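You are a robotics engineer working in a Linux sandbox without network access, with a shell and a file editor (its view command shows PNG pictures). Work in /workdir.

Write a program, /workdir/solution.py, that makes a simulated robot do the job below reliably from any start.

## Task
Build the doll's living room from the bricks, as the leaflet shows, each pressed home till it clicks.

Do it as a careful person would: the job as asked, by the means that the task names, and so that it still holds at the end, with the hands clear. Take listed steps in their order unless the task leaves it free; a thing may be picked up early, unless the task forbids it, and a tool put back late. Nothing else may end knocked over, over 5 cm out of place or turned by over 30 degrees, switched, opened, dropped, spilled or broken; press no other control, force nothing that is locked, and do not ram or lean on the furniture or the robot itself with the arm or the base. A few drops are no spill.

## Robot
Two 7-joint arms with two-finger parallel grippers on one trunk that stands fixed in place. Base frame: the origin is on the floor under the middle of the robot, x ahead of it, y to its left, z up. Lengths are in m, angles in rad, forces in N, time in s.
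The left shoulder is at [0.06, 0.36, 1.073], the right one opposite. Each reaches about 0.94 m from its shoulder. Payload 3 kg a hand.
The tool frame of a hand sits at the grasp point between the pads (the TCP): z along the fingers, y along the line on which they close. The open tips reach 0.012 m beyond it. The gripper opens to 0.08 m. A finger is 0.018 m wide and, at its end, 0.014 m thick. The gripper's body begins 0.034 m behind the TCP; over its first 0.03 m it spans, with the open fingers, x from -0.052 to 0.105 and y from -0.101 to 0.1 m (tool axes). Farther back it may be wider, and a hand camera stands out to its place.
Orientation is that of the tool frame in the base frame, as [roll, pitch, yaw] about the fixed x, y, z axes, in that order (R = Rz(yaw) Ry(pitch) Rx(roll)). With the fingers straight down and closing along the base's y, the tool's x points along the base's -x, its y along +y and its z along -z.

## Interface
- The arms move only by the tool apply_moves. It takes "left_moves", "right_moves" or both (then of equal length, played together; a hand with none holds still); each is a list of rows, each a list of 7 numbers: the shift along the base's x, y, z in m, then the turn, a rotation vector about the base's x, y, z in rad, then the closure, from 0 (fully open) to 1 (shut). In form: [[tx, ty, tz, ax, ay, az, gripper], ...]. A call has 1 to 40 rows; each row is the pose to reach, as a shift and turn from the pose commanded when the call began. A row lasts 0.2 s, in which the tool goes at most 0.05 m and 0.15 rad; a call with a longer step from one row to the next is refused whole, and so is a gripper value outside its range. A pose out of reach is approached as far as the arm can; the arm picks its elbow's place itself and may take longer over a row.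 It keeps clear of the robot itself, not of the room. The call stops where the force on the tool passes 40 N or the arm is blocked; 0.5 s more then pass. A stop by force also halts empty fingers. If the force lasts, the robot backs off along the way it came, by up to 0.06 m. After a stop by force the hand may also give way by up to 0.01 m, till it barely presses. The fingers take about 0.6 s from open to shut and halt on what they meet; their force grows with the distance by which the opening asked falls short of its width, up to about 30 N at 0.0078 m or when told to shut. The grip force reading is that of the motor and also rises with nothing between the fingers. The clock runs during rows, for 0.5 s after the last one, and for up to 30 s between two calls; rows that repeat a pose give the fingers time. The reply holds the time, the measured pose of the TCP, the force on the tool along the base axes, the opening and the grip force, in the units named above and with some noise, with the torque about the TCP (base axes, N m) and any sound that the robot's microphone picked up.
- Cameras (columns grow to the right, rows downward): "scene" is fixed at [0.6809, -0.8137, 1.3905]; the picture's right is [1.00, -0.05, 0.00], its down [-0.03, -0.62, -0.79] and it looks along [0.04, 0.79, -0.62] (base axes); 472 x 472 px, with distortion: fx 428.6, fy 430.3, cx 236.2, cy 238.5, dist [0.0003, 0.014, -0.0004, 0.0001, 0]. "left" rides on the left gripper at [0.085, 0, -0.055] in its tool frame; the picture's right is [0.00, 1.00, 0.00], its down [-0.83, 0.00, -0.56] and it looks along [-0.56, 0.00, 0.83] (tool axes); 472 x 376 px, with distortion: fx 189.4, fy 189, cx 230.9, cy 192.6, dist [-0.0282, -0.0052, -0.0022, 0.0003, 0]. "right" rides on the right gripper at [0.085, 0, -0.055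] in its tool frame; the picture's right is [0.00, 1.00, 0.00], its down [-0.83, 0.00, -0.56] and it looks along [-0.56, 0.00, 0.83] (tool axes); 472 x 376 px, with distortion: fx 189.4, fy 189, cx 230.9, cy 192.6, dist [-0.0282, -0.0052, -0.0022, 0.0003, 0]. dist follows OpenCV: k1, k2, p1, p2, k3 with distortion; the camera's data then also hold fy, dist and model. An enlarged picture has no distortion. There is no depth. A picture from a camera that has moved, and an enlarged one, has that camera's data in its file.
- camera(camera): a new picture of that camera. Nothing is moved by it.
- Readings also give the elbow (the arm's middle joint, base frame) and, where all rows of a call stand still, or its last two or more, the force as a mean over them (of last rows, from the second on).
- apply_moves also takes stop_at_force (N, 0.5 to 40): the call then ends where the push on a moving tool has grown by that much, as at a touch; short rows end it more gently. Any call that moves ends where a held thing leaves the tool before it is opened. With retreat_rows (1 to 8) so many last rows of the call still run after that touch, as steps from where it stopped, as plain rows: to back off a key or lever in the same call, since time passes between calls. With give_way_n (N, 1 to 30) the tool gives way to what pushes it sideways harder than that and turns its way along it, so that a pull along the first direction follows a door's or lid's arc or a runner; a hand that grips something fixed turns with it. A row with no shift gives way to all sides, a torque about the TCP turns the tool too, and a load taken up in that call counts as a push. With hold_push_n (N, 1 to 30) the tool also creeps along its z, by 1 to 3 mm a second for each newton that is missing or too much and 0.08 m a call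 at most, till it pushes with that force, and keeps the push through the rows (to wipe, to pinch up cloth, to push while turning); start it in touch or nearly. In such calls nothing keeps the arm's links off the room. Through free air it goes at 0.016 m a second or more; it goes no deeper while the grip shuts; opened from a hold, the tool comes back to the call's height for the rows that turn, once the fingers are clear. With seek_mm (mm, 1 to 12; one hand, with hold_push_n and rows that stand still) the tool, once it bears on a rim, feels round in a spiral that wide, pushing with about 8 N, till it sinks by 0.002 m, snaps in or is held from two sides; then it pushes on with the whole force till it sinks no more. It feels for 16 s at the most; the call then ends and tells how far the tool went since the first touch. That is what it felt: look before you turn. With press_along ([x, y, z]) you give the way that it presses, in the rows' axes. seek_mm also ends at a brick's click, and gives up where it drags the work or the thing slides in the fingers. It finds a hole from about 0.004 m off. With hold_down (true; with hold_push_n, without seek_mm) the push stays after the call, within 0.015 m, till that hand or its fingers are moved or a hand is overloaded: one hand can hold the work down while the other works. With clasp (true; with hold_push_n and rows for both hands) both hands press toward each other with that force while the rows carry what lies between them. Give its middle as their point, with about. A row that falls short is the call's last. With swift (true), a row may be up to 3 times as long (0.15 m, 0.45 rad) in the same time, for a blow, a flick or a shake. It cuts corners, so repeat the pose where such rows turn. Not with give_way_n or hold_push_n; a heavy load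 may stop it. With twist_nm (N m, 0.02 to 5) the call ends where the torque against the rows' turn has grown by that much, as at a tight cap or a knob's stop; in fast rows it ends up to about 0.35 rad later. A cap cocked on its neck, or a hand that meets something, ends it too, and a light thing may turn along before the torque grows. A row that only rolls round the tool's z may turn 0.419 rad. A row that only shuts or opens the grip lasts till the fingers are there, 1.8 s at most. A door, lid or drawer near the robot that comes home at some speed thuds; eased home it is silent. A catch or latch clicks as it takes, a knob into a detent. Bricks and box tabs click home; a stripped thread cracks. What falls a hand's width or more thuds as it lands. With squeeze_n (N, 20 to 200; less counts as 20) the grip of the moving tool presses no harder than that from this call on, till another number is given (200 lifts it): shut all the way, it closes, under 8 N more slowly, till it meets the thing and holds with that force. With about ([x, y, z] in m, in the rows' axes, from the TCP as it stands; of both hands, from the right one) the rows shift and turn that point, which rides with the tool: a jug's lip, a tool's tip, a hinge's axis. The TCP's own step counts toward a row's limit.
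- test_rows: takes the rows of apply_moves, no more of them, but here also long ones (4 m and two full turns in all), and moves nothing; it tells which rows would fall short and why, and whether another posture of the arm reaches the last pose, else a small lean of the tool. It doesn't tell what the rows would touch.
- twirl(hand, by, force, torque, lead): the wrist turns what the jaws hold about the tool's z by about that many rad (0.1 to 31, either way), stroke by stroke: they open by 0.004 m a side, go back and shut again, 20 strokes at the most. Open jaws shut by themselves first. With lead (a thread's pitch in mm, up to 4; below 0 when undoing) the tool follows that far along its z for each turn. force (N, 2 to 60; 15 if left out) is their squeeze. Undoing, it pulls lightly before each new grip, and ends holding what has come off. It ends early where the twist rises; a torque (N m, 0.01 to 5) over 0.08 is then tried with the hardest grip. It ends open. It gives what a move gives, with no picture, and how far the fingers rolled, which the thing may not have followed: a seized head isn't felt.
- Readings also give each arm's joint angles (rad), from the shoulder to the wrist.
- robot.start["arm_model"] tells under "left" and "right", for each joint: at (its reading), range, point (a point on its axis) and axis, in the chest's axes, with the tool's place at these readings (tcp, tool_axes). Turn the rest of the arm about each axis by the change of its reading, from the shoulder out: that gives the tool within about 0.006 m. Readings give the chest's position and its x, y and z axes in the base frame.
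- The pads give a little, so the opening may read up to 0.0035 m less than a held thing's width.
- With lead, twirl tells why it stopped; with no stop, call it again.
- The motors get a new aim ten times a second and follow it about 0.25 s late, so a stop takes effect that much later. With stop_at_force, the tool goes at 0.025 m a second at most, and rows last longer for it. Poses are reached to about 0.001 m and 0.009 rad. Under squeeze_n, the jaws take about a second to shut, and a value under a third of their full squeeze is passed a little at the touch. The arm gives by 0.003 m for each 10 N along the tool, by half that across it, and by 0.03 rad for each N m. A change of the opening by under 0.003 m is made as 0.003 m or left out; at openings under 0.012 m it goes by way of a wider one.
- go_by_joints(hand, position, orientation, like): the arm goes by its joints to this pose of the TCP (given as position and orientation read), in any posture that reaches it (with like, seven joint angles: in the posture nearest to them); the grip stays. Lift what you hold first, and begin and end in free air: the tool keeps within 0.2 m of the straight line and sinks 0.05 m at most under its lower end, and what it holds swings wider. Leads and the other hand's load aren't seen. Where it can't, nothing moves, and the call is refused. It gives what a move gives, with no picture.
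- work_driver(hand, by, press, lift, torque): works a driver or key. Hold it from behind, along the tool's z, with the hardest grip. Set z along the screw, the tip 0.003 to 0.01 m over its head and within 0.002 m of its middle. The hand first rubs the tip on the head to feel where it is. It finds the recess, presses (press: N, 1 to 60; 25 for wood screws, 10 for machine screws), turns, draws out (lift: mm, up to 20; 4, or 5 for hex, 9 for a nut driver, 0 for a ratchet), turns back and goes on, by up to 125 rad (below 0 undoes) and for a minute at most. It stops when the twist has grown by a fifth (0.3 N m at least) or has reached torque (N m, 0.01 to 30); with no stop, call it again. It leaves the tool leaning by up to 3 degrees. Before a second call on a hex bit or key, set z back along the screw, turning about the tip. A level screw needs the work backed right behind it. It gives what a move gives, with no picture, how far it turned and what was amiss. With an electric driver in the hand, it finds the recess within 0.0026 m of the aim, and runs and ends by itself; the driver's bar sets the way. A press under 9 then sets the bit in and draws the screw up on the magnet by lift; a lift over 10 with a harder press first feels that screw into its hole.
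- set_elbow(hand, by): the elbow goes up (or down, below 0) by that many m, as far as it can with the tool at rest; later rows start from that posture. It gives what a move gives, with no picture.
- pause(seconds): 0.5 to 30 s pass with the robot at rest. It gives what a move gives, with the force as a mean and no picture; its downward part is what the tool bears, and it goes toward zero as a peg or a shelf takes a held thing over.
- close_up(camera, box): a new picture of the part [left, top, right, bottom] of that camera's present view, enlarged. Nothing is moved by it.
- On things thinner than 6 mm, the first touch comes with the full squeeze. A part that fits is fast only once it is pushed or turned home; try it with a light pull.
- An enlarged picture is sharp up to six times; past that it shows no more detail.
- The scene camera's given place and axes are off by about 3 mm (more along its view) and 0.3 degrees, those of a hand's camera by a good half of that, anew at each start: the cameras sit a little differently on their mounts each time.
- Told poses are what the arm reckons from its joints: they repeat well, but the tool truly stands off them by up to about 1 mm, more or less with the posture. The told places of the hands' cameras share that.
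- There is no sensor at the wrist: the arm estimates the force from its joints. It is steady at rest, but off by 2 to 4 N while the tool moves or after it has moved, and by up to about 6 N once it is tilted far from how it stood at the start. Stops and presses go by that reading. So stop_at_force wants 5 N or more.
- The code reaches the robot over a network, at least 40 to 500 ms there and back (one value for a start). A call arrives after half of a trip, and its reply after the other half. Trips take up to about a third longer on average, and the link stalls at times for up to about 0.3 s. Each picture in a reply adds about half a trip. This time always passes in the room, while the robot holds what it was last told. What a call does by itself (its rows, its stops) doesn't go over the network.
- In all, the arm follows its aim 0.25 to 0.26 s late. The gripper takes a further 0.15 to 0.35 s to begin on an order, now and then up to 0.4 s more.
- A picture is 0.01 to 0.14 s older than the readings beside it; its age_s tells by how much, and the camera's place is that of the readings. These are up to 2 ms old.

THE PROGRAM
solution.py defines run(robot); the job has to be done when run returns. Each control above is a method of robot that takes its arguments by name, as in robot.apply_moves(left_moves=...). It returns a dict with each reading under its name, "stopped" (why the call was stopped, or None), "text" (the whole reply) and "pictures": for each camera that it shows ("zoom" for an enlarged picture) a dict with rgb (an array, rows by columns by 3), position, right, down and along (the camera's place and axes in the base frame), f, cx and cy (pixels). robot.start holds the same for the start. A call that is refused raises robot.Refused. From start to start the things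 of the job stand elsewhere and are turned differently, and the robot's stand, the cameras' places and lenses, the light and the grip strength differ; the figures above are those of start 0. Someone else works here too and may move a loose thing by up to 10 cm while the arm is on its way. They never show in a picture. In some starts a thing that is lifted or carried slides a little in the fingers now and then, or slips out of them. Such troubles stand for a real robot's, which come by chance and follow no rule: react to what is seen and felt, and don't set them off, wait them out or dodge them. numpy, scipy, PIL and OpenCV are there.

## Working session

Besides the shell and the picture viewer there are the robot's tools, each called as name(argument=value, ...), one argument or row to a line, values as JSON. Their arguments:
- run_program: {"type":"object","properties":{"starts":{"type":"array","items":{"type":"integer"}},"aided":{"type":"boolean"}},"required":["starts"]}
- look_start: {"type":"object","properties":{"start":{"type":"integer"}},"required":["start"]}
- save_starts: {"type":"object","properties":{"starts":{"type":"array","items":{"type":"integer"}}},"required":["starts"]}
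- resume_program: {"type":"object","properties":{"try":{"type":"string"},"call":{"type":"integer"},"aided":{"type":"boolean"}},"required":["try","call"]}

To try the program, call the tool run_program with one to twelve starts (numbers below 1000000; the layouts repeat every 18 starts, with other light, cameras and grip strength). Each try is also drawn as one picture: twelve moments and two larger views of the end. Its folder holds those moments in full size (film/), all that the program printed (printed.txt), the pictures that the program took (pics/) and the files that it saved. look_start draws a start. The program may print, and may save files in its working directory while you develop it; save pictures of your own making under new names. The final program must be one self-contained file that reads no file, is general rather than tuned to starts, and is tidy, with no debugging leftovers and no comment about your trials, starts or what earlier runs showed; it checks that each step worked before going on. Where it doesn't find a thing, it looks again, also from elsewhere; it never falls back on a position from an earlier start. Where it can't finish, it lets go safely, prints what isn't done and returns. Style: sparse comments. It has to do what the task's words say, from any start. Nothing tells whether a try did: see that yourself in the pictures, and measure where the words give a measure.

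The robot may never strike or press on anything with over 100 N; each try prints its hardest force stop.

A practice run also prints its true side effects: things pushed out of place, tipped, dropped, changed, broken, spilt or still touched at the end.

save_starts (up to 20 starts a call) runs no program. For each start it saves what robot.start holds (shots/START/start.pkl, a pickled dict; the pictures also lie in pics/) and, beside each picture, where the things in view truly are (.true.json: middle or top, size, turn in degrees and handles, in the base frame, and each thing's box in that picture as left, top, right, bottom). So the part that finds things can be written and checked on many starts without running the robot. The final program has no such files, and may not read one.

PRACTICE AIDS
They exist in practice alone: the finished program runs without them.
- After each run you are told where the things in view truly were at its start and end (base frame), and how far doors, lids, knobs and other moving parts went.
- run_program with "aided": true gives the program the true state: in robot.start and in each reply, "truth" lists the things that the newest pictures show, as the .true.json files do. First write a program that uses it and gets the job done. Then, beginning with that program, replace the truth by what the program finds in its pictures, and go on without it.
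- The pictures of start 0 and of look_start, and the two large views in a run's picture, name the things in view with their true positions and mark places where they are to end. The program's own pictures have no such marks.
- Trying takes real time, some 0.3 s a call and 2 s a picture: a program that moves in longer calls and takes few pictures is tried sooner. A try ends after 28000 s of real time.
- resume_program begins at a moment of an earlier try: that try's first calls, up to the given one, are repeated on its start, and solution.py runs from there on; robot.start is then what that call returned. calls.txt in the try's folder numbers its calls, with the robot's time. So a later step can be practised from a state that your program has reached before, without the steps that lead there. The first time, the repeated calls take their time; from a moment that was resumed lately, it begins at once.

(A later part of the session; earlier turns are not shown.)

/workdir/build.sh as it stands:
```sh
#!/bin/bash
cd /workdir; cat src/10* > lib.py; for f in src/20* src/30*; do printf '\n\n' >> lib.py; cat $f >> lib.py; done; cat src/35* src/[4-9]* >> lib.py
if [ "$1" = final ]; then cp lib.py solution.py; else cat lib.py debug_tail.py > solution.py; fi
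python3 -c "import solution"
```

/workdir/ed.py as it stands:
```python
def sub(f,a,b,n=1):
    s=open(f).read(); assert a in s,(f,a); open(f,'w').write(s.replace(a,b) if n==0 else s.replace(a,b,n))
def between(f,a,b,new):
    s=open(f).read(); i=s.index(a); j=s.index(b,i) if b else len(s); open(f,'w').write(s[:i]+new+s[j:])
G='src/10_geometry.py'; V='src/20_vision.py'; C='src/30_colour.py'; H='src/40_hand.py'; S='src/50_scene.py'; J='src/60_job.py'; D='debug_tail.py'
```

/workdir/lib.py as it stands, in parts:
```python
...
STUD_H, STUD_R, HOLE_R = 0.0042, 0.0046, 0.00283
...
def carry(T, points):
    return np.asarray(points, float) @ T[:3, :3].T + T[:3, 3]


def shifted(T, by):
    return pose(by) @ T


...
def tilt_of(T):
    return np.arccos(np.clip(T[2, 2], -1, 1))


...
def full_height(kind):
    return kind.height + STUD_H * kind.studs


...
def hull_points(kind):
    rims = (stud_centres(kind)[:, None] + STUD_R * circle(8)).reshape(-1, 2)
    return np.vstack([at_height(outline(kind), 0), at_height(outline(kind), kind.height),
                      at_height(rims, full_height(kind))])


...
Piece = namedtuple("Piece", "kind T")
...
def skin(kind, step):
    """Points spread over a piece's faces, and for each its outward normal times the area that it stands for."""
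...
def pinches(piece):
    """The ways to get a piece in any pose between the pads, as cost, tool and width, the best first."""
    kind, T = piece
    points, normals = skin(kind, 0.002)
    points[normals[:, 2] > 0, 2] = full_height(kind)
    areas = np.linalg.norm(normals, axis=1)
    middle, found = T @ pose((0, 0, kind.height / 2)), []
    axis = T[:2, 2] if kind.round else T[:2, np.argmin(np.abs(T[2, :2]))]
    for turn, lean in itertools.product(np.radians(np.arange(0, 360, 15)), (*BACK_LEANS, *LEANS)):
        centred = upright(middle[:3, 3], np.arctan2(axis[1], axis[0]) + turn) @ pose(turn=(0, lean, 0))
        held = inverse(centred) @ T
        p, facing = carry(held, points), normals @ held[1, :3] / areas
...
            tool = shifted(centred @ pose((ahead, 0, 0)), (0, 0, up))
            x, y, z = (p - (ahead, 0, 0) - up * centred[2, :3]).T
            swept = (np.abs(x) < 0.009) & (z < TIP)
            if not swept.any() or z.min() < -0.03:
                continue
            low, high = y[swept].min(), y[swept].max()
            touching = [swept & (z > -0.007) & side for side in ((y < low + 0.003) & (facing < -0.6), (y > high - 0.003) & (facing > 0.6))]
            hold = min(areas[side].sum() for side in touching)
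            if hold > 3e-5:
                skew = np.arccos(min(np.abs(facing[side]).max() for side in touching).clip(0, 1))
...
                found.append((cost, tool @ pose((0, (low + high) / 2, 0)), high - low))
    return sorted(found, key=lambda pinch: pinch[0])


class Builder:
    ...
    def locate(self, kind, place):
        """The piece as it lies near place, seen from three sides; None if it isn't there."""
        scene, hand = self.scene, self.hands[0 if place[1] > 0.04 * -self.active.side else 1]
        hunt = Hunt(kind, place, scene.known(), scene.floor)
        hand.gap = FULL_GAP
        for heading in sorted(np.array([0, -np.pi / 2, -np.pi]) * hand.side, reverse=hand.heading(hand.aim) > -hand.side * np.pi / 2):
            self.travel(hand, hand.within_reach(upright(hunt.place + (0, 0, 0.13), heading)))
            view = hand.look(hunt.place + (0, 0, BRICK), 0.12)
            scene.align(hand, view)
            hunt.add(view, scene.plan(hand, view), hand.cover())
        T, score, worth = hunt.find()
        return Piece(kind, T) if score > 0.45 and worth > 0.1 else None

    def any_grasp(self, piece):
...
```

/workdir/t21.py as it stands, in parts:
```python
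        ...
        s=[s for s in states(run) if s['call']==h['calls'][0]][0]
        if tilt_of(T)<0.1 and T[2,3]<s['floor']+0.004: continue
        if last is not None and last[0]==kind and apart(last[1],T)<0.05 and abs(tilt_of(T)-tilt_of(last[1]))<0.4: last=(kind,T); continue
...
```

View /workdir/v/a.png

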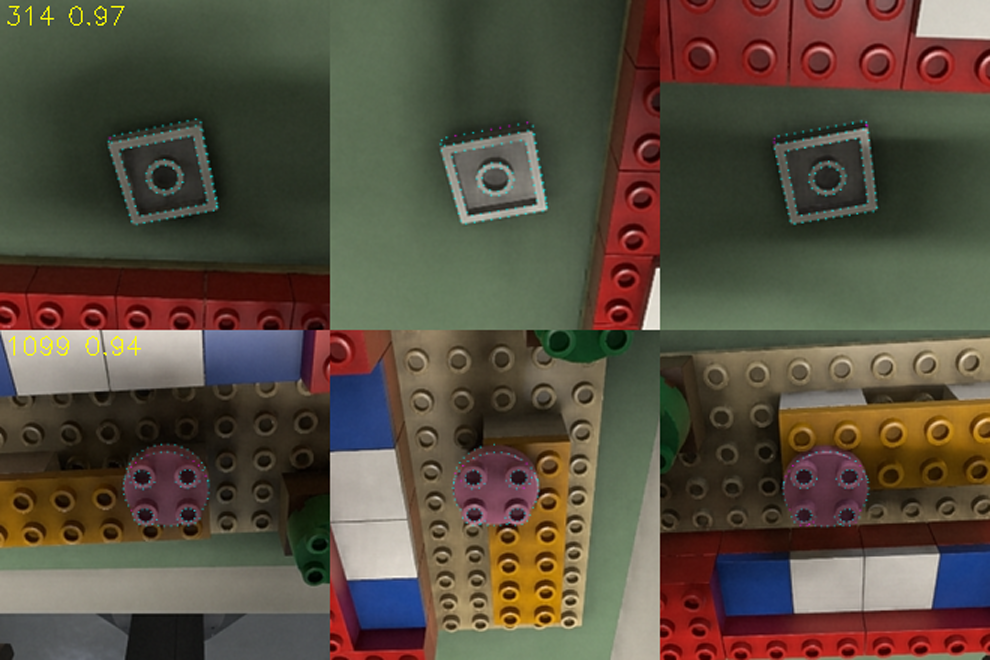

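```bash
cd /workdir && python3 - <<'E'
from ed import *
sub(J,'''    points[normals[:, 2] > 0, 2] = full_height(kind)
''','''    if kind.studs:
        studs, facings = skin(kind._replace(nx=kind.nx - 0.4, ny=kind.ny - 0.4, height=STUD_H, round=False), 0.002)
        points, normals = np.vstack([points, studs + (0, 0, kind.height)]), np.vstack([normals, facings])
''')
sub(J,'''        return Piece(kind, T) if score > 0.45 and worth > 0.1 else None
''','''        sunk = max(scene.floor - carry(T, hull_points(kind))[:, 2].min(), 0)
        return Piece(kind, shifted(T, (0, 0, sunk))) if score > 0.45 and worth > 0.1 else None
''')
sub('t21.py',"        if tilt_of(T)<0.1 and","        T=shifted(T,(0,0,max(s['floor']-carry(T,hull_points(kind))[:,2].min(),0)))\n        if tilt_of(T)<0.1 and")
E
./build.sh
(timeout 570 python3 t21.py runs/021_start40[0-5] > v/p1.txt 2>&1 &  timeout 570 python3 t21.py runs/021_start40[6-9] runs/021_start41* > v/p2.txt 2>&1; wait); for i in 1 2; do diff <(cut -d'>' -f1 v/o$i.txt | sed 's/ c[0-9.]* / /; s/z [0-9-]*:/:/; s/ahead.*//; s/-0 /0 /') <(cut -d'>' -f1 v/p$i.txt| sed 's/ c[0-9.]* / /; s/z [0-9-]*:/:/; s/ahead.*//; s/-0 /0 /') | grep '^[<>]'; done
```

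```text
< 021_start400 #1145 orange 2x6 plate tilt 51 :  right w0.013 gap0.027 lean 0 
> 021_start400 #1145 orange 2x6 plate tilt 51 :  right w0.014 gap0.028 lean 0 
< 021_start401 #946 green round brick tilt 36 :  left w0.032 gap0.040 lean 0 
> 021_start401 #946 green round brick tilt 36 :  left w0.033 gap0.041 lean 0 
< 021_start402 #1501 pink round plate tilt 19 :  right w0.032 gap0.046 lean 0 
> 021_start402 #1501 pink round plate tilt 19 :  right w0.034 gap0.042 lean 0 
< 021_start406 #314 white tile tilt 179 :  NONE
> 021_start406 #314 white tile tilt 179 :  right w0.032 gap0.046 lean 0 
< 021_start406 #1099 pink round plate tilt 1 :  NONE
> 021_start406 #1099 pink round plate tilt 1 :  right w0.030 gap0.044 lean 0 
< 021_start407 #1155 pink round plate tilt 59 :  right w0.032 gap0.040 lean 0 
> 021_start407 #1155 pink round plate tilt 59 :  right w0.028 gap0.036 lean -20 
< 021_start410 #442 red 1x4 brick tilt 89 :  left w0.023 gap0.037 lean -10 
> 021_start410 #442 red 1x4 brick tilt 89 :  left w0.028 gap0.042 lean 0 
< 35 2
> 35 0
```

```bash
cd /workdir && sed -n 1,75p src/60_job.py && grep -h "410 #442\|#1155\|#1099\|#1501\|400 #1145" v/p1.txt v/p2.txt; grep -n "^INJECT" debug_tail.py solution.py
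```

```text
LEANS = np.radians([0, 12, 22, 32, 42])
BACK_LEANS = np.radians([-20, -10])
SLANTS = [pose(turn=(roll, 0, 0)) @ DOWN @ pose(turn=(0, lean, 0))
          for roll in (0, -0.35, 0.35) for lean in np.linspace(BACK_LEANS[0], LEANS[-1], 32)]
SPREAD = 0.066
HOVER = STUD_H + 0.0015
ATTEMPTS = 10
Grasp = namedtuple("Grasp", "cost hand piece tool width gap final")
Load = namedtuple("Load", "kind T width")
Seating = namedtuple("Seating", "hand frame fast")


def seat_of(kind, row, column, bricks):
    return pose(((row + (kind.nx - BASE.nx) / 2) * PITCH, ((BASE.ny - kind.ny) / 2 - column) * PITCH, FLAT + bricks * BRICK))


def tips_at(position, heading, lean=0.0):
    """The tool's pose with the lowest edge of its fingertips at the height of position."""
    return level(np.add(position, (0, 0, TIP * np.cos(lean) + 0.009 * abs(np.sin(lean)))), heading) @ DOWN @ pose(turn=(0, lean, 0))


def grip_on(kind, lean=0.0):
    """The tool's pose in the frame of a piece that it grips across the piece's x."""
    return tips_at((0, 0, 0.0025 if kind.height == FLAT else 0.008), -np.pi / 2, lean)


def tips_on(kind):
    return tips_at((0, 0, full_height(kind)), -np.pi / 2)


def quarter_turn(quarters):
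    return level((0, 0, 0), quarters * np.pi / 2)


def laying(held):
    """The turn of the tool in which a held piece stands as nearly upright as the room over the mat allows."""
    return min(SLANTS, key=lambda tool: tilt_of(tool @ held) + 0.6 * abs(tool[2, 1]) + 0.02 * abs(tool[2, 0]))


def topsy_turvy(held):
    """Whether a piece's top faces away from the hand that holds it."""
    return tilt_of(held) < 0.4


def pinches(piece):
    """The ways to get a piece in any pose between the pads, as cost, tool and width, the best first."""
    kind, T = piece
    points, normals = skin(kind, 0.002)
    if kind.studs:
        studs, facings = skin(kind._replace(nx=kind.nx - 0.4, ny=kind.ny - 0.4, height=STUD_H, round=False), 0.002)
        points, normals = np.vstack([points, studs + (0, 0, kind.height)]), np.vstack([normals, facings])
    areas = np.linalg.norm(normals, axis=1)
    middle, found = T @ pose((0, 0, kind.height / 2)), []
    axis = T[:2, 2] if kind.round else T[:2, np.argmin(np.abs(T[2, :2]))]
    for turn, lean in itertools.product(np.radians(np.arange(0, 360, 15)), (*BACK_LEANS, *LEANS)):
        centred = upright(middle[:3, 3], np.arctan2(axis[1], axis[0]) + turn) @ pose(turn=(0, lean, 0))
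        held = inverse(centred) @ T
        p, facing = carry(held, points), normals @ held[1, :3] / areas
        tilt = 1.2 if topsy_turvy(held) else tilt_of(laying(held) @ held)
        for ahead, up in itertools.product(spread(np.ptp(p[:, 0]) / 2, 0.004), np.arange(0, 0.044, 0.0015)):
            tool = shifted(centred @ pose((ahead, 0, 0)), (0, 0, up))
            x, y, z = (p - (ahead, 0, 0) - up * centred[2, :3]).T
            swept = (np.abs(x) < 0.009) & (z < TIP)
            if not swept.any() or z.min() < -0.03:
                continue
            low, high = y[swept].min(), y[swept].max()
            touching = [swept & (z > -0.007) & side for side in ((y < low + 0.003) & (facing < -0.6), (y > high - 0.003) & (facing > 0.6))]
            hold = min(areas[side].sum() for side in touching)
            if hold > 3e-5:
                skew = np.arccos(min(np.abs(facing[side]).max() for side in touching).clip(0, 1))
                cost = tilt * (5 + 20 * np.ptp(p[:, 0])) + 8 * skew + abs(lean) + 40 * abs(ahead) - 20 * up - np.log(min(hold, 2e-4))
                found.append((cost, tool @ pose((0, (low + high) / 2, 0)), high - low))
    return sorted(found, key=lambda pinch: pinch[0])
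021_start400 #1145 orange 2x6 plate tilt 51 z 22:  right c17.3 w0.014 gap0.028 lean -0 ahead -0 -> [ 706. -201.  777.] h68 lean 4 roll -20 tilt 30 9s 0s
021_start402 #1501 pink round plate tilt 19 z 47:  right c8.4 w0.034 gap0.042 lean -0 ahead -0 -> [ 683. -240.  763.] h48 lean -20 roll 0 tilt 1 3s 0s
021_start406 #1099 pink round plate tilt 1 z 32:  right c9.7 w0.030 gap0.044 lean -0 ahead -0 -> [ 759. -220.  761.] h84 lean 2 roll 0 tilt 1 73s 0s
021_start407 #1155 pink round plate tilt 59 z 20:  right c10.4 w0.028 gap0.036 lean -20 ahead 3 -> [ 728. -145.  760.] h91 lean 40 roll 0 tilt 1 33s 0s
021_start410 #442 red 1x4 brick tilt 89 z 8:  left c20.2 w0.028 gap0.042 lean -0 ahead -28 -> [706. 220. 791.] h34 lean 39 roll -20 tilt 51 23s 0s
debug_tail.py:73:INJECT = 0.8
solution.py:2083:INJECT = 0.8
```

run_program(
  starts=[412,413,414,415,416,417,418,419,420,421,422,423],
)

```text
start 412: the program ran to its end; ended at 2553 s after 1087 calls; force stops 0; side effects: none; picture: runs/022_start412/film.png
truly, at the start (base frame, m): beige base plate middle [0.748, -0.027, 0.751], turned -88.0 degrees; red two-by-three brick middle [0.852, 0.345, 0.758], turned -88.0 degrees; red two-by-three brick middle [0.731, 0.336, 0.758], turned 95.0 degrees; red two-by-three brick middle [0.758, -0.197, 0.758], turned 90.0 degrees; red two-by-three brick middle [0.708, -0.388, 0.758], turned 92.0 degrees; red two-by-three brick middle [0.823, -0.194, 0.758], turned -88.0 degrees; red two-by-three brick middle [0.731, 0.26, 0.758], turned -86.0 degrees; blue two-by-two building tile middle [0.796, 0.273, 0.749], turned 91.0 degrees; white two-by-two building tile middle [0.76, -0.267, 0.749], turned -83.0 degrees; white two-by-two building tile middle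 [0.831, -0.338, 0.749], turned -91.0 degrees; blue two-by-two building tile middle [0.674, 0.156, 0.749], turned 93.0 degrees; red one-by-four brick middle [0.661, 0.234, 0.758], turned 93.0 degrees; red one-by-four brick middle [0.656, 0.328, 0.758], turned 94.0 degrees; red two-by-three brick middle [0.788, 0.341, 0.758], turned 97.0 degrees; red two-by-three brick middle [0.822, -0.269, 0.758], turned -86.0 degrees; white two-by-two brick middle [0.858, 0.276, 0.758], turned 93.0 degrees
truly, at the end (base frame, m): beige base plate middle [0.734, -0.026, 0.751], turned -86.0 degrees; red two-by-three brick middle [0.768, 0.057, 0.783], turned -176.0 degrees; red two-by-three brick middle [0.77, 0.025, 0.764], turned -176.0 degrees; red two-by-three brick middle [0.775, -0.039, 0.764], turned -176.0 degrees; red two-by-three brick middle [0.779, -0.103, 0.783], turned -176.0 degrees; red two-by-three brick middle [0.777, -0.071, 0.764], turned 4.0 degrees; red two-by-three brick middle [0.768, 0.057, 0.764], turned 4.0 degrees; blue two-by-two building tile middle [0.762, 0.025, 0.775], turned 4.0 degrees; white two-by-two building tile middle [0.764, -0.007, 0.775], turned -86.0 degrees; white two-by-two building tile middle [0.767, -0.039, 0.775], turned 4.0 degrees; blue two-by-two building tile middle [0.769, -0.071, 0.775], turned 94.0 degrees; red one-by-four brick middle [0.792, -0.054, 0.783], turned -86.0 degrees; red one-by-four brick middle [0.787, 0.01, 0.783], turned 94.0 degrees; red two-by-three brick middle [0.772, -0.007, 0.764], turned 4.0 degrees; red two-by-three brick middle [0.779, -0.103, 0.764], turned 4.0 degrees; white two-by-two brick middle [0.698, 0.02, 0.764], turned 4.0 degrees
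trying again: injected drop
trying again: injected drop
trying again: injected drop
trying again: injected drop
trying again: injected drop
trying again: injected drop
trying again: injected drop
trying again: injected drop
trying again: injected drop
trying again: injected drop
trying again: injected drop
trying again: injected drop
the living room is built
clicks 20 pulled [-0.018 -0.001  0.   ]
sim 2553 real 4968

start 413: the program ran to its end; ended at 2464 s after 1123 calls; force stops 0; side effects: none; picture: runs/022_start413/film.png
truly, at the start (base frame, m): beige base plate middle [0.736, 0.062, 0.751], turned -90.0 degrees; red two-by-three brick middle [0.853, 0.429, 0.758], turned -90.0 degrees; red two-by-three brick middle [0.731, 0.424, 0.758], turned 93.0 degrees; red two-by-three brick middle [0.74, -0.109, 0.758], turned 89.0 degrees; red two-by-three brick middle [0.683, -0.298, 0.758], turned 90.0 degrees; red two-by-three brick middle [0.805, -0.108, 0.758], turned -90.0 degrees; red two-by-three brick middle [0.729, 0.349, 0.758], turned -88.0 degrees; blue two-by-two building tile middle [0.794, 0.359, 0.749], turned 89.0 degrees; white two-by-two building tile middle [0.74, -0.178, 0.749], turned -85.0 degrees; white two-by-two building tile middle [0.808, -0.252, 0.749], turned -93.0 degrees; blue two-by-two building tile middle [0.668, 0.247, 0.749], turned 91.0 degrees; red one-by-four brick middle [0.658, 0.325, 0.758], turned 91.0 degrees; red one-by-four brick middle [0.656, 0.419, 0.758], turned 92.0 degrees; red two-by-three brick middle [0.788, 0.428, 0.758], turned 95.0 degrees; red two-by-three brick middle [0.802, -0.183, 0.758], turned -88.0 degrees; white two-by-two brick middle [0.857, 0.361, 0.758], turned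 91.0 degrees
truly, at the end (base frame, m): beige base plate middle [0.721, 0.059, 0.751], turned -92.0 degrees; red two-by-three brick middle [0.763, 0.138, 0.783], turned 178.0 degrees; red two-by-three brick middle [0.762, 0.106, 0.764], turned 178.0 degrees; red two-by-three brick middle [0.76, 0.042, 0.764], turned 178.0 degrees; red two-by-three brick middle [0.758, -0.022, 0.783], turned 178.0 degrees; red two-by-three brick middle [0.759, 0.01, 0.764], turned -2.0 degrees; red two-by-three brick middle [0.763, 0.138, 0.764], turned -2.0 degrees; blue two-by-two building tile middle [0.754, 0.106, 0.775], turned -2.0 degrees; white two-by-two building tile middle [0.753, 0.074, 0.775], turned -92.0 degrees; white two-by-two building tile middle [0.752, 0.042, 0.775], turned 178.0 degrees; blue two-by-two building tile middle [0.751, 0.01, 0.775], turned -2.0 degrees; red one-by-four brick middle [0.776, 0.025, 0.783], turned 88.0 degrees; red one-by-four brick middle [0.778, 0.089, 0.783], turned 88.0 degrees; red two-by-three brick middle [0.761, 0.074, 0.764], turned -2.0 degrees; red two-by-three brick middle [0.758, -0.022, 0.764], turned -2.0 degrees; white two-by-two brick middle [0.69, 0.108, 0.764], turned -92.0 degrees
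trying again: injected drop
trying again: injected drop
trying again: injected drop
trying again: injected drop
trying again: injected drop
trying again: injected drop
trying again: injected drop
trying again: injected drop
trying again: injected drop
trying again: injected drop
the living room is built
clicks 20 pulled [-0.021 -0.006  0.   ]
sim 2464 real 5357

start 414: the program ran to its end; ended at 2487 s after 1134 calls; force stops 0; side effects: none; picture: runs/022_start414/film.png
truly, at the start (base frame, m): beige base plate middle [0.751, -0.018, 0.751], turned -88.0 degrees; red two-by-three brick middle [0.859, 0.352, 0.758], turned -88.0 degrees; red two-by-three brick middle [0.738, 0.344, 0.758], turned 94.0 degrees; red two-by-three brick middle [0.759, -0.189, 0.758], turned 90.0 degrees; red two-by-three brick middle [0.707, -0.38, 0.758], turned 91.0 degrees; red two-by-three brick middle [0.824, -0.187, 0.758], turned -88.0 degrees; red two-by-three brick middle [0.737, 0.268, 0.758], turned -87.0 degrees; blue two-by-two building tile middle [0.802, 0.281, 0.749], turned 90.0 degrees; white two-by-two building tile middle [0.76, -0.258, 0.749], turned -84.0 degrees; white two-by-two building tile middle [0.831, -0.331, 0.749], turned -92.0 degrees; blue two-by-two building tile middle [0.679, 0.165, 0.749], turned 92.0 degrees; red one-by-four brick middle [0.667, 0.243, 0.758], turned 92.0 degrees; red one-by-four brick middle [0.663, 0.337, 0.758], turned 93.0 degrees; red two-by-three brick middle [0.795, 0.349, 0.758], turned 96.0 degrees; red two-by-three brick middle [0.823, -0.262, 0.758], turned -86.0 degrees; white two-by-two brick middle [0.865, 0.283, 0.758], turned 93.0 degrees
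truly, at the end (base frame, m): beige base plate middle [0.742, -0.014, 0.751], turned -89.0 degrees; red two-by-three brick middle [0.78, 0.066, 0.783], turned 1.0 degrees; red two-by-three brick middle [0.781, 0.034, 0.764], turned -179.0 degrees; red two-by-three brick middle [0.782, -0.03, 0.764], turned -179.0 degrees; red two-by-three brick middle [0.783, -0.094, 0.783], turned -179.0 degrees; red two-by-three brick middle [0.783, -0.062, 0.764], turned 1.0 degrees; red two-by-three brick middle [0.78, 0.066, 0.764], turned 1.0 degrees; blue two-by-two building tile middle [0.773, 0.034, 0.775], turned 1.0 degrees; white two-by-two building tile middle [0.774, 0.002, 0.775], turned -89.0 degrees; white two-by-two building tile middle [0.774, -0.03, 0.775], turned -179.0 degrees; blue two-by-two building tile middle [0.775, -0.062, 0.775], turned 91.0 degrees; red one-by-four brick middle [0.798, -0.045, 0.783], turned 91.0 degrees; red one-by-four brick middle [0.797, 0.019, 0.783], turned 91.0 degrees; red two-by-three brick middle [0.782, 0.002, 0.764], turned 1.0 degrees; red two-by-three brick middle [0.783, -0.094, 0.764], turned -179.0 degrees; white two-by-two brick middle [0.709, 0.033, 0.764], turned 91.0 degrees
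trying again: the base plate has moved
trying again: injected drop
trying again: injected drop
trying again: injected drop
trying again: injected drop
trying again: injected drop
trying again: injected drop
trying again: injected drop
trying again: injected drop
trying again: injected drop
trying again: injected drop
trying again: injected drop
trying again: stopped in row 3 (left hand): the held thing left the tool; the commanded pose is now the measured one
trying again: the grip on the green round brick missed
trying again: the grip on the green round brick missed
trying again: the grip on the green round brick missed
trying again: the grip on the green round brick missed
trying again: injected drop
the living room is built
clicks 20 pulled [-0.059  0.039  0.   ]
sim 2487 real 5067

start 415: the program ran to its end; ended at 2253 s after 950 calls; force stops 0; side effects: none; picture: runs/022_start415/film.png
truly, at the start (base frame, m): beige base plate middle [0.759, -0.029, 0.751], turned -89.0 degrees; red two-by-three brick middle [0.87, 0.34, 0.758], turned -89.0 degrees; red two-by-three brick middle [0.749, 0.334, 0.758], turned 94.0 degrees; red two-by-three brick middle [0.765, -0.199, 0.758], turned 89.0 degrees; red two-by-three brick middle [0.711, -0.39, 0.758], turned 91.0 degrees; red two-by-three brick middle [0.831, -0.198, 0.758], turned -89.0 degrees; red two-by-three brick middle [0.747, 0.258, 0.758], turned -87.0 degrees; blue two-by-two building tile middle [0.812, 0.27, 0.749], turned 90.0 degrees; white two-by-two building tile middle [0.766, -0.269, 0.749], turned -85.0 degrees; white two-by-two building tile middle [0.836, -0.342, 0.749], turned -92.0 degrees; blue two-by-two building tile middle [0.688, 0.155, 0.749],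 turned 92.0 degrees; red one-by-four brick middle [0.677, 0.233, 0.758], turned 92.0 degrees; red one-by-four brick middle [0.673, 0.328, 0.758], turned 93.0 degrees; red two-by-three brick middle [0.806, 0.338, 0.758], turned 96.0 degrees; red two-by-three brick middle [0.828, -0.273, 0.758], turned -87.0 degrees; white two-by-two brick middle [0.875, 0.272, 0.758], turned 92.0 degrees
truly, at the end (base frame, m): beige base plate middle [0.733, -0.028, 0.751], turned -91.0 degrees; red two-by-three brick middle [0.774, 0.051, 0.764], turned -1.0 degrees; red two-by-three brick middle [0.774, 0.019, 0.764], turned 179.0 degrees; red two-by-three brick middle [0.773, -0.045, 0.764], turned 179.0 degrees; red two-by-three brick middle [0.772, -0.109, 0.783], turned 179.0 degrees; red two-by-three brick middle [0.772, -0.109, 0.764], turned 179.0 degrees; red two-by-three brick middle [0.774, 0.051, 0.783], turned -1.0 degrees; blue two-by-two building tile middle [0.765, -0.076, 0.775], turned 0.0 degrees; white two-by-two building tile middle [0.766, -0.013, 0.775], turned 89.0 degrees; white two-by-two building tile middle [0.765, -0.045, 0.775], turned 179.0 degrees; blue two-by-two building tile middle [0.766, 0.019, 0.775], turned -1.0 degrees; red one-by-four brick middle [0.79, 0.003, 0.783], turned 89.0 degrees; red one-by-four brick middle [0.789, -0.061, 0.783], turned 89.0 degrees; red two-by-three brick middle [0.774, -0.013, 0.764], turned -1.0 degrees; red two-by-three brick middle [0.773, -0.077, 0.764], turned -1.0 degrees; white two-by-two brick middle [0.702, 0.02, 0.764], turned 89.0 degrees
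trying again: injected drop
trying again: injected drop
trying again: injected drop
trying again: injected drop
trying again: injected drop
trying again: injected drop
trying again: injected drop
the living room is built
clicks 20 pulled [-0.022 -0.002  0.   ]
sim 2253 real 4648

start 416: the program ran to its end; ended at 2297 s after 1064 calls; force stops 0; side effects: none; picture: runs/022_start416/film.png
truly, at the start (base frame, m): beige base plate middle [0.76, -0.017, 0.751], turned -89.0 degrees; red two-by-three brick middle [0.875, 0.351, 0.758], turned -89.0 degrees; red two-by-three brick middle [0.753, 0.345, 0.758], turned 93.0 degrees; red two-by-three brick middle [0.766, -0.188, 0.758], turned 89.0 degrees; red two-by-three brick middle [0.71, -0.378, 0.758], turned 90.0 degrees; red two-by-three brick middle [0.831, -0.187, 0.758], turned -89.0 degrees; red two-by-three brick middle [0.751, 0.27, 0.758], turned -88.0 degrees; blue two-by-two building tile middle [0.816, 0.281, 0.749], turned 89.0 degrees; white two-by-two building tile middle [0.766, -0.257, 0.749], turned -85.0 degrees; white two-by-two building tile middle [0.835, -0.331, 0.749], turned -93.0 degrees; blue two-by-two building tile middle [0.691, 0.167, 0.749], turned 91.0 degrees; red one-by-four brick middle [0.68, 0.246, 0.758], turned 91.0 degrees; red one-by-four brick middle [0.678, 0.34, 0.758], turned 92.0 degrees; red two-by-three brick middle [0.81, 0.349, 0.758], turned 95.0 degrees; red two-by-three brick middle [0.828, -0.262, 0.758], turned -87.0 degrees; white two-by-two brick middle [0.879, 0.282, 0.758], turned 92.0 degrees
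truly, at the end (base frame, m): beige base plate middle [0.741, -0.015, 0.751], turned -89.0 degrees; red two-by-three brick middle [0.78, 0.065, 0.783], turned 1.0 degrees; red two-by-three brick middle [0.78, 0.065, 0.764], turned -179.0 degrees; red two-by-three brick middle [0.781, -0.031, 0.764], turned -179.0 degrees; red two-by-three brick middle [0.782, -0.063, 0.764], turned -179.0 degrees; red two-by-three brick middle [0.782, -0.095, 0.783], turned 1.0 degrees; red two-by-three brick middle [0.781, 0.033, 0.764], turned 1.0 degrees; blue two-by-two building tile middle [0.773, 0.033, 0.775], turned 1.0 degrees; white two-by-two building tile middle [0.773, 0.001, 0.775], turned 1.0 degrees; white two-by-two building tile middle [0.773, -0.031, 0.775], turned -179.0 degrees; blue two-by-two building tile middle [0.774, -0.063, 0.775], turned 91.0 degrees; red one-by-four brick middle [0.797, 0.017, 0.783], turned -89.0 degrees; red one-by-four brick middle [0.798, -0.047, 0.783], turned 91.0 degrees; red two-by-three brick middle [0.781, 0.001, 0.764], turned 1.0 degrees; red two-by-three brick middle [0.782, -0.095, 0.764], turned 1.0 degrees; white two-by-two brick middle [0.709, 0.032, 0.764], turned 91.0 degrees
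trying again: injected drop
trying again: injected drop
trying again: injected drop
trying again: injected drop
trying again: injected drop
trying again: injected drop
trying again: injected drop
trying again: injected drop
trying again: injected drop
the living room is built
clicks 20 pulled [-0.012  0.006  0.   ]
sim 2297 real 5477

start 417: the program ran to its end; ended at 1859 s after 933 calls; force stops 0; side effects: none; picture: runs/022_start417/film.png
truly, at the start (base frame, m): beige base plate middle [0.76, -0.007, 0.751], turned -89.0 degrees; red two-by-three brick middle [0.873, 0.362, 0.758], turned -89.0 degrees; red two-by-three brick middle [0.751, 0.356, 0.758], turned 93.0 degrees; red two-by-three brick middle [0.767, -0.177, 0.758], turned 89.0 degrees; red two-by-three brick middle [0.712, -0.367, 0.758], turned 91.0 degrees; red two-by-three brick middle [0.832, -0.176, 0.758], turned -89.0 degrees; red two-by-three brick middle [0.75, 0.28, 0.758], turned -87.0 degrees; blue two-by-two building tile middle [0.815, 0.292, 0.749], turned 89.0 degrees; white two-by-two building tile middle [0.767, -0.247, 0.749], turned -85.0 degrees; white two-by-two building tile middle [0.837, -0.32, 0.749], turned -92.0 degrees; blue two-by-two building tile middle [0.691, 0.177, 0.749], turned 92.0 degrees; red one-by-four brick middle [0.679, 0.256, 0.758], turned 91.0 degrees; red one-by-four brick middle [0.676, 0.35, 0.758], turned 93.0 degrees; red two-by-three brick middle [0.809, 0.36, 0.758], turned 95.0 degrees; red two-by-three brick middle [0.829, -0.251, 0.758], turned -87.0 degrees; white two-by-two brick middle [0.877, 0.293, 0.758], turned 92.0 degrees
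truly, at the end (base frame, m): beige base plate middle [0.747, -0.002, 0.751], turned -89.0 degrees; red two-by-three brick middle [0.786, 0.079, 0.783], turned 1.0 degrees; red two-by-three brick middle [0.786, 0.047, 0.764], turned -179.0 degrees; red two-by-three brick middle [0.787, -0.017, 0.764], turned -179.0 degrees; red two-by-three brick middle [0.788, -0.049, 0.764], turned -179.0 degrees; red two-by-three brick middle [0.788, -0.081, 0.784], turned -179.0 degrees; red two-by-three brick middle [0.786, 0.079, 0.764], turned 1.0 degrees; blue two-by-two building tile middle [0.778, 0.046, 0.775], turned 0.0 degrees; white two-by-two building tile middle [0.779, 0.014, 0.775], turned 1.0 degrees; white two-by-two building tile middle [0.779, -0.018, 0.775], turned -179.0 degrees; blue two-by-two building tile middle [0.78, -0.05, 0.775], turned 91.0 degrees; red one-by-four brick middle [0.803, -0.033, 0.783], turned 91.0 degrees; red one-by-four brick middle [0.803, 0.031, 0.783], turned 91.0 degrees; red two-by-three brick middle [0.787, 0.015, 0.764], turned 1.0 degrees; red two-by-three brick middle [0.788, -0.081, 0.764], turned 1.0 degrees; white two-by-two brick middle [0.715, 0.046, 0.764], turned -179.0 degrees
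trying again: injected drop
trying again: injected drop
trying again: injected drop
trying again: injected drop
trying again: injected drop
trying again: injected drop
trying again: stopped in row 6 (right hand): the held thing left the tool; the commanded pose is now the measured one
trying again: injected drop
trying again: stopped in row 15 (left hand): the held thing left the tool; the commanded pose is now the measured one
trying again: injected drop
the living room is built
clicks 20 pulled [-0.009  0.     0.   ]
sim 1859 real 4620

start 418: the program ran to its end; ended at 1912 s after 962 calls; force stops 0; side effects: none; picture: runs/022_start418/film.png
truly, at the start (base frame, m): beige base plate middle [0.749, -0.016, 0.751], turned -94.0 degrees; red two-by-three brick middle [0.891, 0.342, 0.758], turned -94.0 degrees; red two-by-three brick middle [0.77, 0.346, 0.758], turned 89.0 degrees; red two-by-three brick middle [0.741, -0.187, 0.758], turned 85.0 degrees; red two-by-three brick middle [0.671, -0.372, 0.758], turned 86.0 degrees; red two-by-three brick middle [0.806, -0.191, 0.758], turned -94.0 degrees; red two-by-three brick middle [0.762, 0.271, 0.758], turned -92.0 degrees; blue two-by-two building tile middle [0.828, 0.277, 0.749], turned 85.0 degrees; white two-by-two building tile middle [0.736, -0.256, 0.749], turned -89.0 degrees; white two-by-two building tile middle [0.799, -0.335, 0.749], turned -97.0 degrees; blue two-by-two building tile middle [0.694, 0.173, 0.749], turned 87.0 degrees; red one-by-four brick middle [0.69, 0.252, 0.758], turned 87.0 degrees; red one-by-four brick middle [0.694, 0.346, 0.758], turned 88.0 degrees; red two-by-three brick middle [0.827, 0.345, 0.758], turned 91.0 degrees; red two-by-three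 brick middle [0.798, -0.265, 0.758], turned -92.0 degrees; white two-by-two brick middle [0.89, 0.273, 0.758], turned 87.0 degrees
truly, at the end (base frame, m): beige base plate middle [0.749, -0.014, 0.751], turned -95.0 degrees; red two-by-three brick middle [0.796, 0.062, 0.783], turned -5.0 degrees; red two-by-three brick middle [0.796, 0.062, 0.764], turned -5.0 degrees; red two-by-three brick middle [0.788, -0.033, 0.764], turned 175.0 degrees; red two-by-three brick middle [0.783, -0.097, 0.783], turned -5.0 degrees; red two-by-three brick middle [0.783, -0.097, 0.764], turned 175.0 degrees; red two-by-three brick middle [0.793, 0.03, 0.764], turned 175.0 degrees; blue two-by-two building tile middle [0.785, 0.031, 0.775], turned -5.0 degrees; white two-by-two building tile middle [0.783, -0.001, 0.775], turned -95.0 degrees; white two-by-two building tile middle [0.78, -0.033, 0.775], turned 175.0 degrees; blue two-by-two building tile middle [0.777, -0.065, 0.775], turned 85.0 degrees; red one-by-four brick middle [0.803, -0.051, 0.783], turned 85.0 degrees; red one-by-four brick middle [0.808, 0.013, 0.783], turned 85.0 degrees; red two-by-three brick middle [0.791, -0.002, 0.764], turned -5.0 degrees; red two-by-three brick middle [0.785, -0.065, 0.764], turned 175.0 degrees; white two-by-two brick middle [0.722, 0.036, 0.764], turned 85.0 degrees
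trying again: injected drop
trying again: injected drop
trying again: injected drop
trying again: injected drop
trying again: injected drop
trying again: injected drop
trying again: injected drop
trying again: injected drop
trying again: injected drop
trying again: injected drop
the living room is built
clicks 20 pulled [ 0.002 -0.001  0.   ]
sim 1912 real 4471

start 419: the program ran to its end; ended at 2324 s after 1105 calls; force stops 0; side effects: none; picture: runs/022_start419/film.png
truly, at the start (base frame, m): beige base plate middle [0.751, -0.057, 0.751], turned -90.0 degrees; red two-by-three brick middle [0.872, 0.31, 0.758], turned -90.0 degrees; red two-by-three brick middle [0.75, 0.306, 0.758], turned 92.0 degrees; red two-by-three brick middle [0.754, -0.227, 0.758], turned 88.0 degrees; red two-by-three brick middle [0.695, -0.416, 0.758], turned 89.0 degrees; red two-by-three brick middle [0.819, -0.227, 0.758], turned -90.0 degrees; red two-by-three brick middle [0.747, 0.23, 0.758], turned -88.0 degrees; blue two-by-two building tile middle [0.812, 0.24, 0.749], turned 88.0 degrees; white two-by-two building tile middle [0.753, -0.297, 0.749], turned -86.0 degrees; white two-by-two building tile middle [0.821, -0.372, 0.749], turned -93.0 degrees; blue two-by-two building tile middle [0.685, 0.129, 0.749], turned 90.0 degrees; red one-by-four brick middle [0.676, 0.208, 0.758], turned 90.0 degrees; red one-by-four brick middle [0.674, 0.302, 0.758], turned 91.0 degrees; red two-by-three brick middle [0.807, 0.309, 0.758], turned 94.0 degrees; red two-by-three brick middle [0.815, -0.302, 0.758], turned -88.0 degrees; white two-by-two brick middle [0.875, 0.241, 0.758], turned 91.0 degrees
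truly, at the end (base frame, m): beige base plate middle [0.733, -0.033, 0.751], turned -93.0 degrees; red two-by-three brick middle [0.769, -0.115, 0.783], turned -3.0 degrees; red two-by-three brick middle [0.775, 0.013, 0.764], turned 177.0 degrees; red two-by-three brick middle [0.772, -0.051, 0.764], turned 177.0 degrees; red two-by-three brick middle [0.769, -0.115, 0.764], turned 177.0 degrees; red two-by-three brick middle [0.771, -0.083, 0.764], turned 177.0 degrees; red two-by-three brick middle [0.776, 0.045, 0.764], turned -3.0 degrees; blue two-by-two building tile middle [0.767, 0.013, 0.775], turned 87.0 degrees; white two-by-two building tile middle [0.766, -0.018, 0.775], turned -92.0 degrees; white two-by-two building tile middle [0.764, -0.05, 0.775], turned 177.0 degrees; blue two-by-two building tile middle [0.763, -0.082, 0.775], turned 88.0 degrees; red one-by-four brick middle [0.79, -0.004, 0.783], turned 87.0 degrees; red one-by-four brick middle [0.787, -0.067, 0.783], turned 87.0 degrees; red two-by-three brick middle [0.774, -0.019, 0.764], turned -2.0 degrees; red two-by-three brick middle [0.776, 0.045, 0.783], turned -3.0 degrees; white two-by-two brick middle [0.703, 0.016, 0.764], turned 87.0 degrees
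trying again: injected drop
trying again: injected drop
trying again: injected drop
trying again: injected drop
trying again: injected drop
trying again: injected drop
trying again: the grip on the brown 2x2 brick missed
trying again: injected drop
trying again: injected drop
trying again: injected drop
trying again: the place on the mat is not free
trying again: injected drop
trying again: injected drop
the living room is built
clicks 20 pulled [-0.023  0.007  0.   ]
sim 2324 real 5308

start 420: the program ran to its end; ended at 2345 s after 1132 calls; force stops 0; side effects: none; picture: runs/022_start420/film.png
truly, at the start (base frame, m): beige base plate middle [0.745, -0.046, 0.751], turned -90.0 degrees; red two-by-three brick middle [0.865, 0.32, 0.758], turned -90.0 degrees; red two-by-three brick middle [0.743, 0.316, 0.758], turned 92.0 degrees; red two-by-three brick middle [0.748, -0.217, 0.758], turned 88.0 degrees; red two-by-three brick middle [0.69, -0.406, 0.758], turned 90.0 degrees; red two-by-three brick middle [0.814, -0.217, 0.758], turned -90.0 degrees; red two-by-three brick middle [0.74, 0.241, 0.758], turned -88.0 degrees; blue two-by-two building tile middle [0.805, 0.251, 0.749], turned 88.0 degrees; white two-by-two building tile middle [0.748, -0.287, 0.749], turned -86.0 degrees; white two-by-two building tile middle [0.816, -0.361, 0.749], turned -93.0 degrees; blue two-by-two building tile middle [0.679, 0.139, 0.749], turned 90.0 degrees; red one-by-four brick middle [0.669, 0.217, 0.758], turned 90.0 degrees; red one-by-four brick middle [0.668, 0.312, 0.758], turned 91.0 degrees; red two-by-three brick middle [0.8, 0.319, 0.758], turned 94.0 degrees; red two-by-three brick middle [0.81, -0.292, 0.758], turned -88.0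 degrees; white two-by-two brick middle [0.868, 0.252, 0.758], turned 91.0 degrees
truly, at the end (base frame, m): beige base plate middle [0.729, -0.033, 0.751], turned -91.0 degrees; red two-by-three brick middle [0.77, 0.046, 0.783], turned -1.0 degrees; red two-by-three brick middle [0.77, 0.014, 0.764], turned 179.0 degrees; red two-by-three brick middle [0.769, -0.05, 0.764], turned 179.0 degrees; red two-by-three brick middle [0.767, -0.114, 0.783], turned 179.0 degrees; red two-by-three brick middle [0.767, -0.114, 0.764], turned 179.0 degrees; red two-by-three brick middle [0.77, 0.046, 0.764], turned -1.0 degrees; blue two-by-two building tile middle [0.762, 0.014, 0.775], turned 89.0 degrees; white two-by-two building tile middle [0.761, -0.018, 0.775], turned -1.0 degrees; white two-by-two building tile middle [0.761, -0.05, 0.775], turned -1.0 degrees; blue two-by-two building tile middle [0.76, -0.082, 0.775], turned 89.0 degrees; red one-by-four brick middle [0.785, -0.002, 0.783], turned 89.0 degrees; red one-by-four brick middle [0.784, -0.066, 0.783], turned 89.0 degrees; red two-by-three brick middle [0.769, -0.018, 0.764], turned -1.0 degrees; red two-by-three brick middle [0.768, -0.082, 0.764], turned -1.0 degrees; white two-by-two brick middle [0.698, 0.016, 0.764], turned 89.0 degrees
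trying again: injected drop
trying again: the white tile is not seen plainly
trying again: injected drop
trying again: stopped in row 13 (left hand): the held thing left the tool; the commanded pose is now the measured one
trying again: injected drop
trying again: injected drop
trying again: injected drop
trying again: injected drop
trying again: injected drop
trying again: injected drop
trying again: injected drop
the living room is built
clicks 20 pulled [-0.012  0.016  0.   ]
sim 2345 real 5481

start 421: the program ran to its end; ended at 3615 s after 1625 calls; force stops 0; side effects: none; picture: runs/022_start421/film.png
truly, at the start (base frame, m): beige base plate middle [0.765, -0.034, 0.751], turned -91.0 degrees; red two-by-three brick middle [0.892, 0.33, 0.758], turned -91.0 degrees; red two-by-three brick middle [0.771, 0.329, 0.758], turned 91.0 degrees; red two-by-three brick middle [0.764, -0.205, 0.758], turned 87.0 degrees; red two-by-three brick middle [0.702, -0.392, 0.758], turned 88.0 degrees; red two-by-three brick middle [0.829, -0.206, 0.758], turned -91.0 degrees; red two-by-three brick middle [0.766, 0.253, 0.758], turned -90.0 degrees; blue two-by-two building tile middle [0.832, 0.262, 0.749], turned 87.0 degrees; white two-by-two building tile middle [0.762, -0.274, 0.749], turned -87.0 degrees; white two-by-two building tile middle [0.828, -0.35, 0.749], turned -95.0 degrees; blue two-by-two building tile middle [0.703, 0.153, 0.749], turned 89.0 degrees; red one-by-four brick middle [0.694, 0.232, 0.758], turned 89.0 degrees; red one-by-four brick middle [0.695, 0.326, 0.758], turned 90.0 degrees; red two-by-three brick middle [0.828, 0.33, 0.758], turned 93.0 degrees; red two-by-three brick middle [0.824, -0.281, 0.758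], turned -89.0 degrees; white two-by-two brick middle [0.894, 0.261, 0.758], turned 90.0 degrees
truly, at the end (base frame, m): beige base plate middle [0.757, -0.032, 0.751], turned -77.0 degrees; red two-by-three brick middle [0.778, 0.055, 0.783], turned 13.0 degrees; red two-by-three brick middle [0.785, 0.024, 0.764], turned -167.0 degrees; red two-by-three brick middle [0.799, -0.039, 0.764], turned -167.0 degrees; red two-by-three brick middle [0.813, -0.101, 0.783], turned -167.0 degrees; red two-by-three brick middle [0.813, -0.101, 0.764], turned -167.0 degrees; red two-by-three brick middle [0.778, 0.055, 0.764], turned 13.0 degrees; blue two-by-two building tile middle [0.777, 0.022, 0.775], turned 13.0 degrees; white two-by-two building tile middle [0.784, -0.01, 0.775], turned -77.0 degrees; white two-by-two building tile middle [0.791, -0.041, 0.775], turned -167.0 degrees; blue two-by-two building tile middle [0.799, -0.072, 0.775], turned 103.0 degrees; red one-by-four brick middle [0.818, -0.051, 0.783], turned 103.0 degrees; red one-by-four brick middle [0.804, 0.011, 0.783], turned 103.0 degrees; red two-by-three brick middle [0.792, -0.008, 0.764], turned 13.0 degrees; red two-by-three brick middle [0.806, -0.07, 0.764], turned 13.0 degrees; white two-by-two brick middle [0.715, 0.008, 0.764], turned 103.0 degrees
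trying again: injected drop
trying again: injected drop
trying again: injected drop
trying again: injected drop
trying again: the red 1x4 brick is not seen plainly
trying again: the red 1x4 brick is not seen plainly
trying again: the red 1x4 brick is not seen plainly
trying again: the red 1x4 brick is not seen plainly
trying again: injected drop
trying again: injected drop
trying again: injected drop
the living room is built
clicks 20 pulled [0. 0. 0.]
sim 3615 real 7130

start 422: the program ran to its end; ended at 1620 s after 893 calls; force stops 0; side effects: none; picture: runs/022_start422/film.png
truly, at the start (base frame, m): beige base plate middle [0.752, 0.013, 0.751], turned -93.0 degrees; red two-by-three brick middle [0.89, 0.373, 0.758], turned -93.0 degrees; red two-by-three brick middle [0.768, 0.376, 0.758], turned 89.0 degrees; red two-by-three brick middle [0.747, -0.157, 0.758], turned 85.0 degrees; red two-by-three brick middle [0.679, -0.343, 0.758], turned 87.0 degrees; red two-by-three brick middle [0.812, -0.161, 0.758], turned -93.0 degrees; red two-by-three brick middle [0.762, 0.3, 0.758], turned -91.0 degrees; blue two-by-two building tile middle [0.828, 0.307, 0.749], turned 85.0 degrees; white two-by-two building tile middle [0.742, -0.227, 0.749], turned -89.0 degrees; white two-by-two building tile middle [0.807, -0.305, 0.749], turned -96.0 degrees; blue two-by-two building tile middle [0.696, 0.202, 0.749], turned 88.0 degrees; red one-by-four brick middle [0.69, 0.281, 0.758], turned 87.0 degrees; red one-by-four brick middle [0.693, 0.375, 0.758], turned 89.0 degrees; red two-by-three brick middle [0.826, 0.376, 0.758], turned 91.0 degrees; red two-by-three brick middle [0.804, -0.235, 0.758], turned -91.0 degrees; white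 two-by-two brick middle [0.89, 0.305, 0.758], turned 88.0 degrees
truly, at the end (base frame, m): beige base plate middle [0.748, 0.01, 0.751], turned -102.0 degrees; red two-by-three brick middle [0.804, 0.08, 0.764], turned -12.0 degrees; red two-by-three brick middle [0.797, 0.049, 0.764], turned 168.0 degrees; red two-by-three brick middle [0.771, -0.076, 0.764], turned -12.0 degrees; red two-by-three brick middle [0.771, -0.076, 0.783], turned -12.0 degrees; red two-by-three brick middle [0.804, 0.08, 0.783], turned -12.0 degrees; red two-by-three brick middle [0.791, 0.018, 0.764], turned 168.0 degrees; blue two-by-two building tile middle [0.789, 0.051, 0.775], turned -11.0 degrees; white two-by-two building tile middle [0.783, 0.019, 0.775], turned 168.0 degrees; white two-by-two building tile middle [0.776, -0.012, 0.775], turned 168.0 degrees; blue two-by-two building tile middle [0.77, -0.043, 0.775], turned 79.0 degrees; red one-by-four brick middle [0.797, -0.033, 0.783], turned 78.0 degrees; red one-by-four brick middle [0.81, 0.03, 0.783], turned 78.0 degrees; red two-by-three brick middle [0.784, -0.014, 0.764], turned -12.0 degrees; red two-by-three brick middle [0.778, -0.045, 0.764], turned -12.0 degrees; white two-by-two brick middle [0.727, 0.064, 0.764], turned 78.0 degrees
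trying again: injected drop
trying again: injected drop
trying again: injected drop
trying again: injected drop
trying again: injected drop
trying again: the red 1x4 brick has slid in the fingers
trying again: injected drop
the living room is built
clicks 20 pulled [-0.004 -0.003  0.   ]
sim 1620 real 3811

start 423: the program ran to its end; ended at 4215 s after 1565 calls; force stops 0; side effects: none; picture: runs/022_start423/film.png
truly, at the start (base frame, m): beige base plate middle [0.76, -0.065, 0.751], turned -92.0 degrees; red two-by-three brick middle [0.889, 0.298, 0.758], turned -91.0 degrees; red two-by-three brick middle [0.767, 0.297, 0.758], turned 91.0 degrees; red two-by-three brick middle [0.758, -0.236, 0.758], turned 87.0 degrees; red two-by-three brick middle [0.696, -0.423, 0.758], turned 88.0 degrees; red two-by-three brick middle [0.824, -0.237, 0.758], turned -92.0 degrees; red two-by-three brick middle [0.762, 0.222, 0.758], turned -90.0 degrees; blue two-by-two building tile middle [0.828, 0.23, 0.749], turned 87.0 degrees; white two-by-two building tile middle [0.756, -0.305, 0.749], turned -87.0 degrees; white two-by-two building tile middle [0.822, -0.382, 0.749], turned -95.0 degrees; blue two-by-two building tile middle [0.698, 0.122, 0.749], turned 89.0 degrees; red one-by-four brick middle [0.69, 0.201, 0.758], turned 89.0 degrees; red one-by-four brick middle [0.691, 0.295, 0.758], turned 90.0 degrees; red two-by-three brick middle [0.824, 0.299, 0.758], turned 93.0 degrees; red two-by-three brick middle [0.818, -0.312, 0.758], turned -90.0 degrees; white two-by-two brick middle [0.89, 0.23, 0.758], turned 89.0 degrees
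truly, at the end (base frame, m): beige base plate middle [0.738, -0.032, 0.751], turned -94.0 degrees; red two-by-three brick middle [0.783, 0.045, 0.783], turned -4.0 degrees; red two-by-three brick middle [0.783, 0.045, 0.764], turned 176.0 degrees; red two-by-three brick middle [0.776, -0.051, 0.764], turned -4.0 degrees; red two-by-three brick middle [0.772, -0.114, 0.783], turned -4.0 degrees; red two-by-three brick middle [0.774, -0.083, 0.764], turned 176.0 degrees; red two-by-three brick middle [0.781, 0.013, 0.764], turned 176.0 degrees; blue two-by-two building tile middle [0.773, 0.014, 0.775], turned -4.0 degrees; white two-by-two building tile middle [0.771, -0.018, 0.775], turned -4.0 degrees; white two-by-two building tile middle [0.768, -0.05, 0.775], turned -94.0 degrees; blue two-by-two building tile middle [0.766, -0.082, 0.775], turned 86.0 degrees; red one-by-four brick middle [0.791, -0.068, 0.783], turned 86.0 degrees; red one-by-four brick middle [0.796, -0.004, 0.783], turned 86.0 degrees; red two-by-three brick middle [0.778, -0.019, 0.764], turned -4.0 degrees; red two-by-three brick middle [0.772, -0.114, 0.764], turned -4.0 degrees; white two-by-two brick middle [0.709, 0.018, 0.764], turned 86.0 degrees
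trying again: injected drop
trying again: injected drop
trying again: injected drop
trying again: stopped in row 9 (left hand): the held thing left the tool; the commanded pose is now the measured one
trying again: injected drop
trying again: the red 1x4 brick is not seen plainly
trying again: the red 1x4 brick is not seen plainly
trying again: the red 1x4 brick is not seen plainly
trying again: the red 1x4 brick is not seen plainly
trying again: injected drop
trying again: injected drop
the living room is built
clicks 20 pulled [-0.02   0.019  0.   ]
sim 4214 real 7496
```

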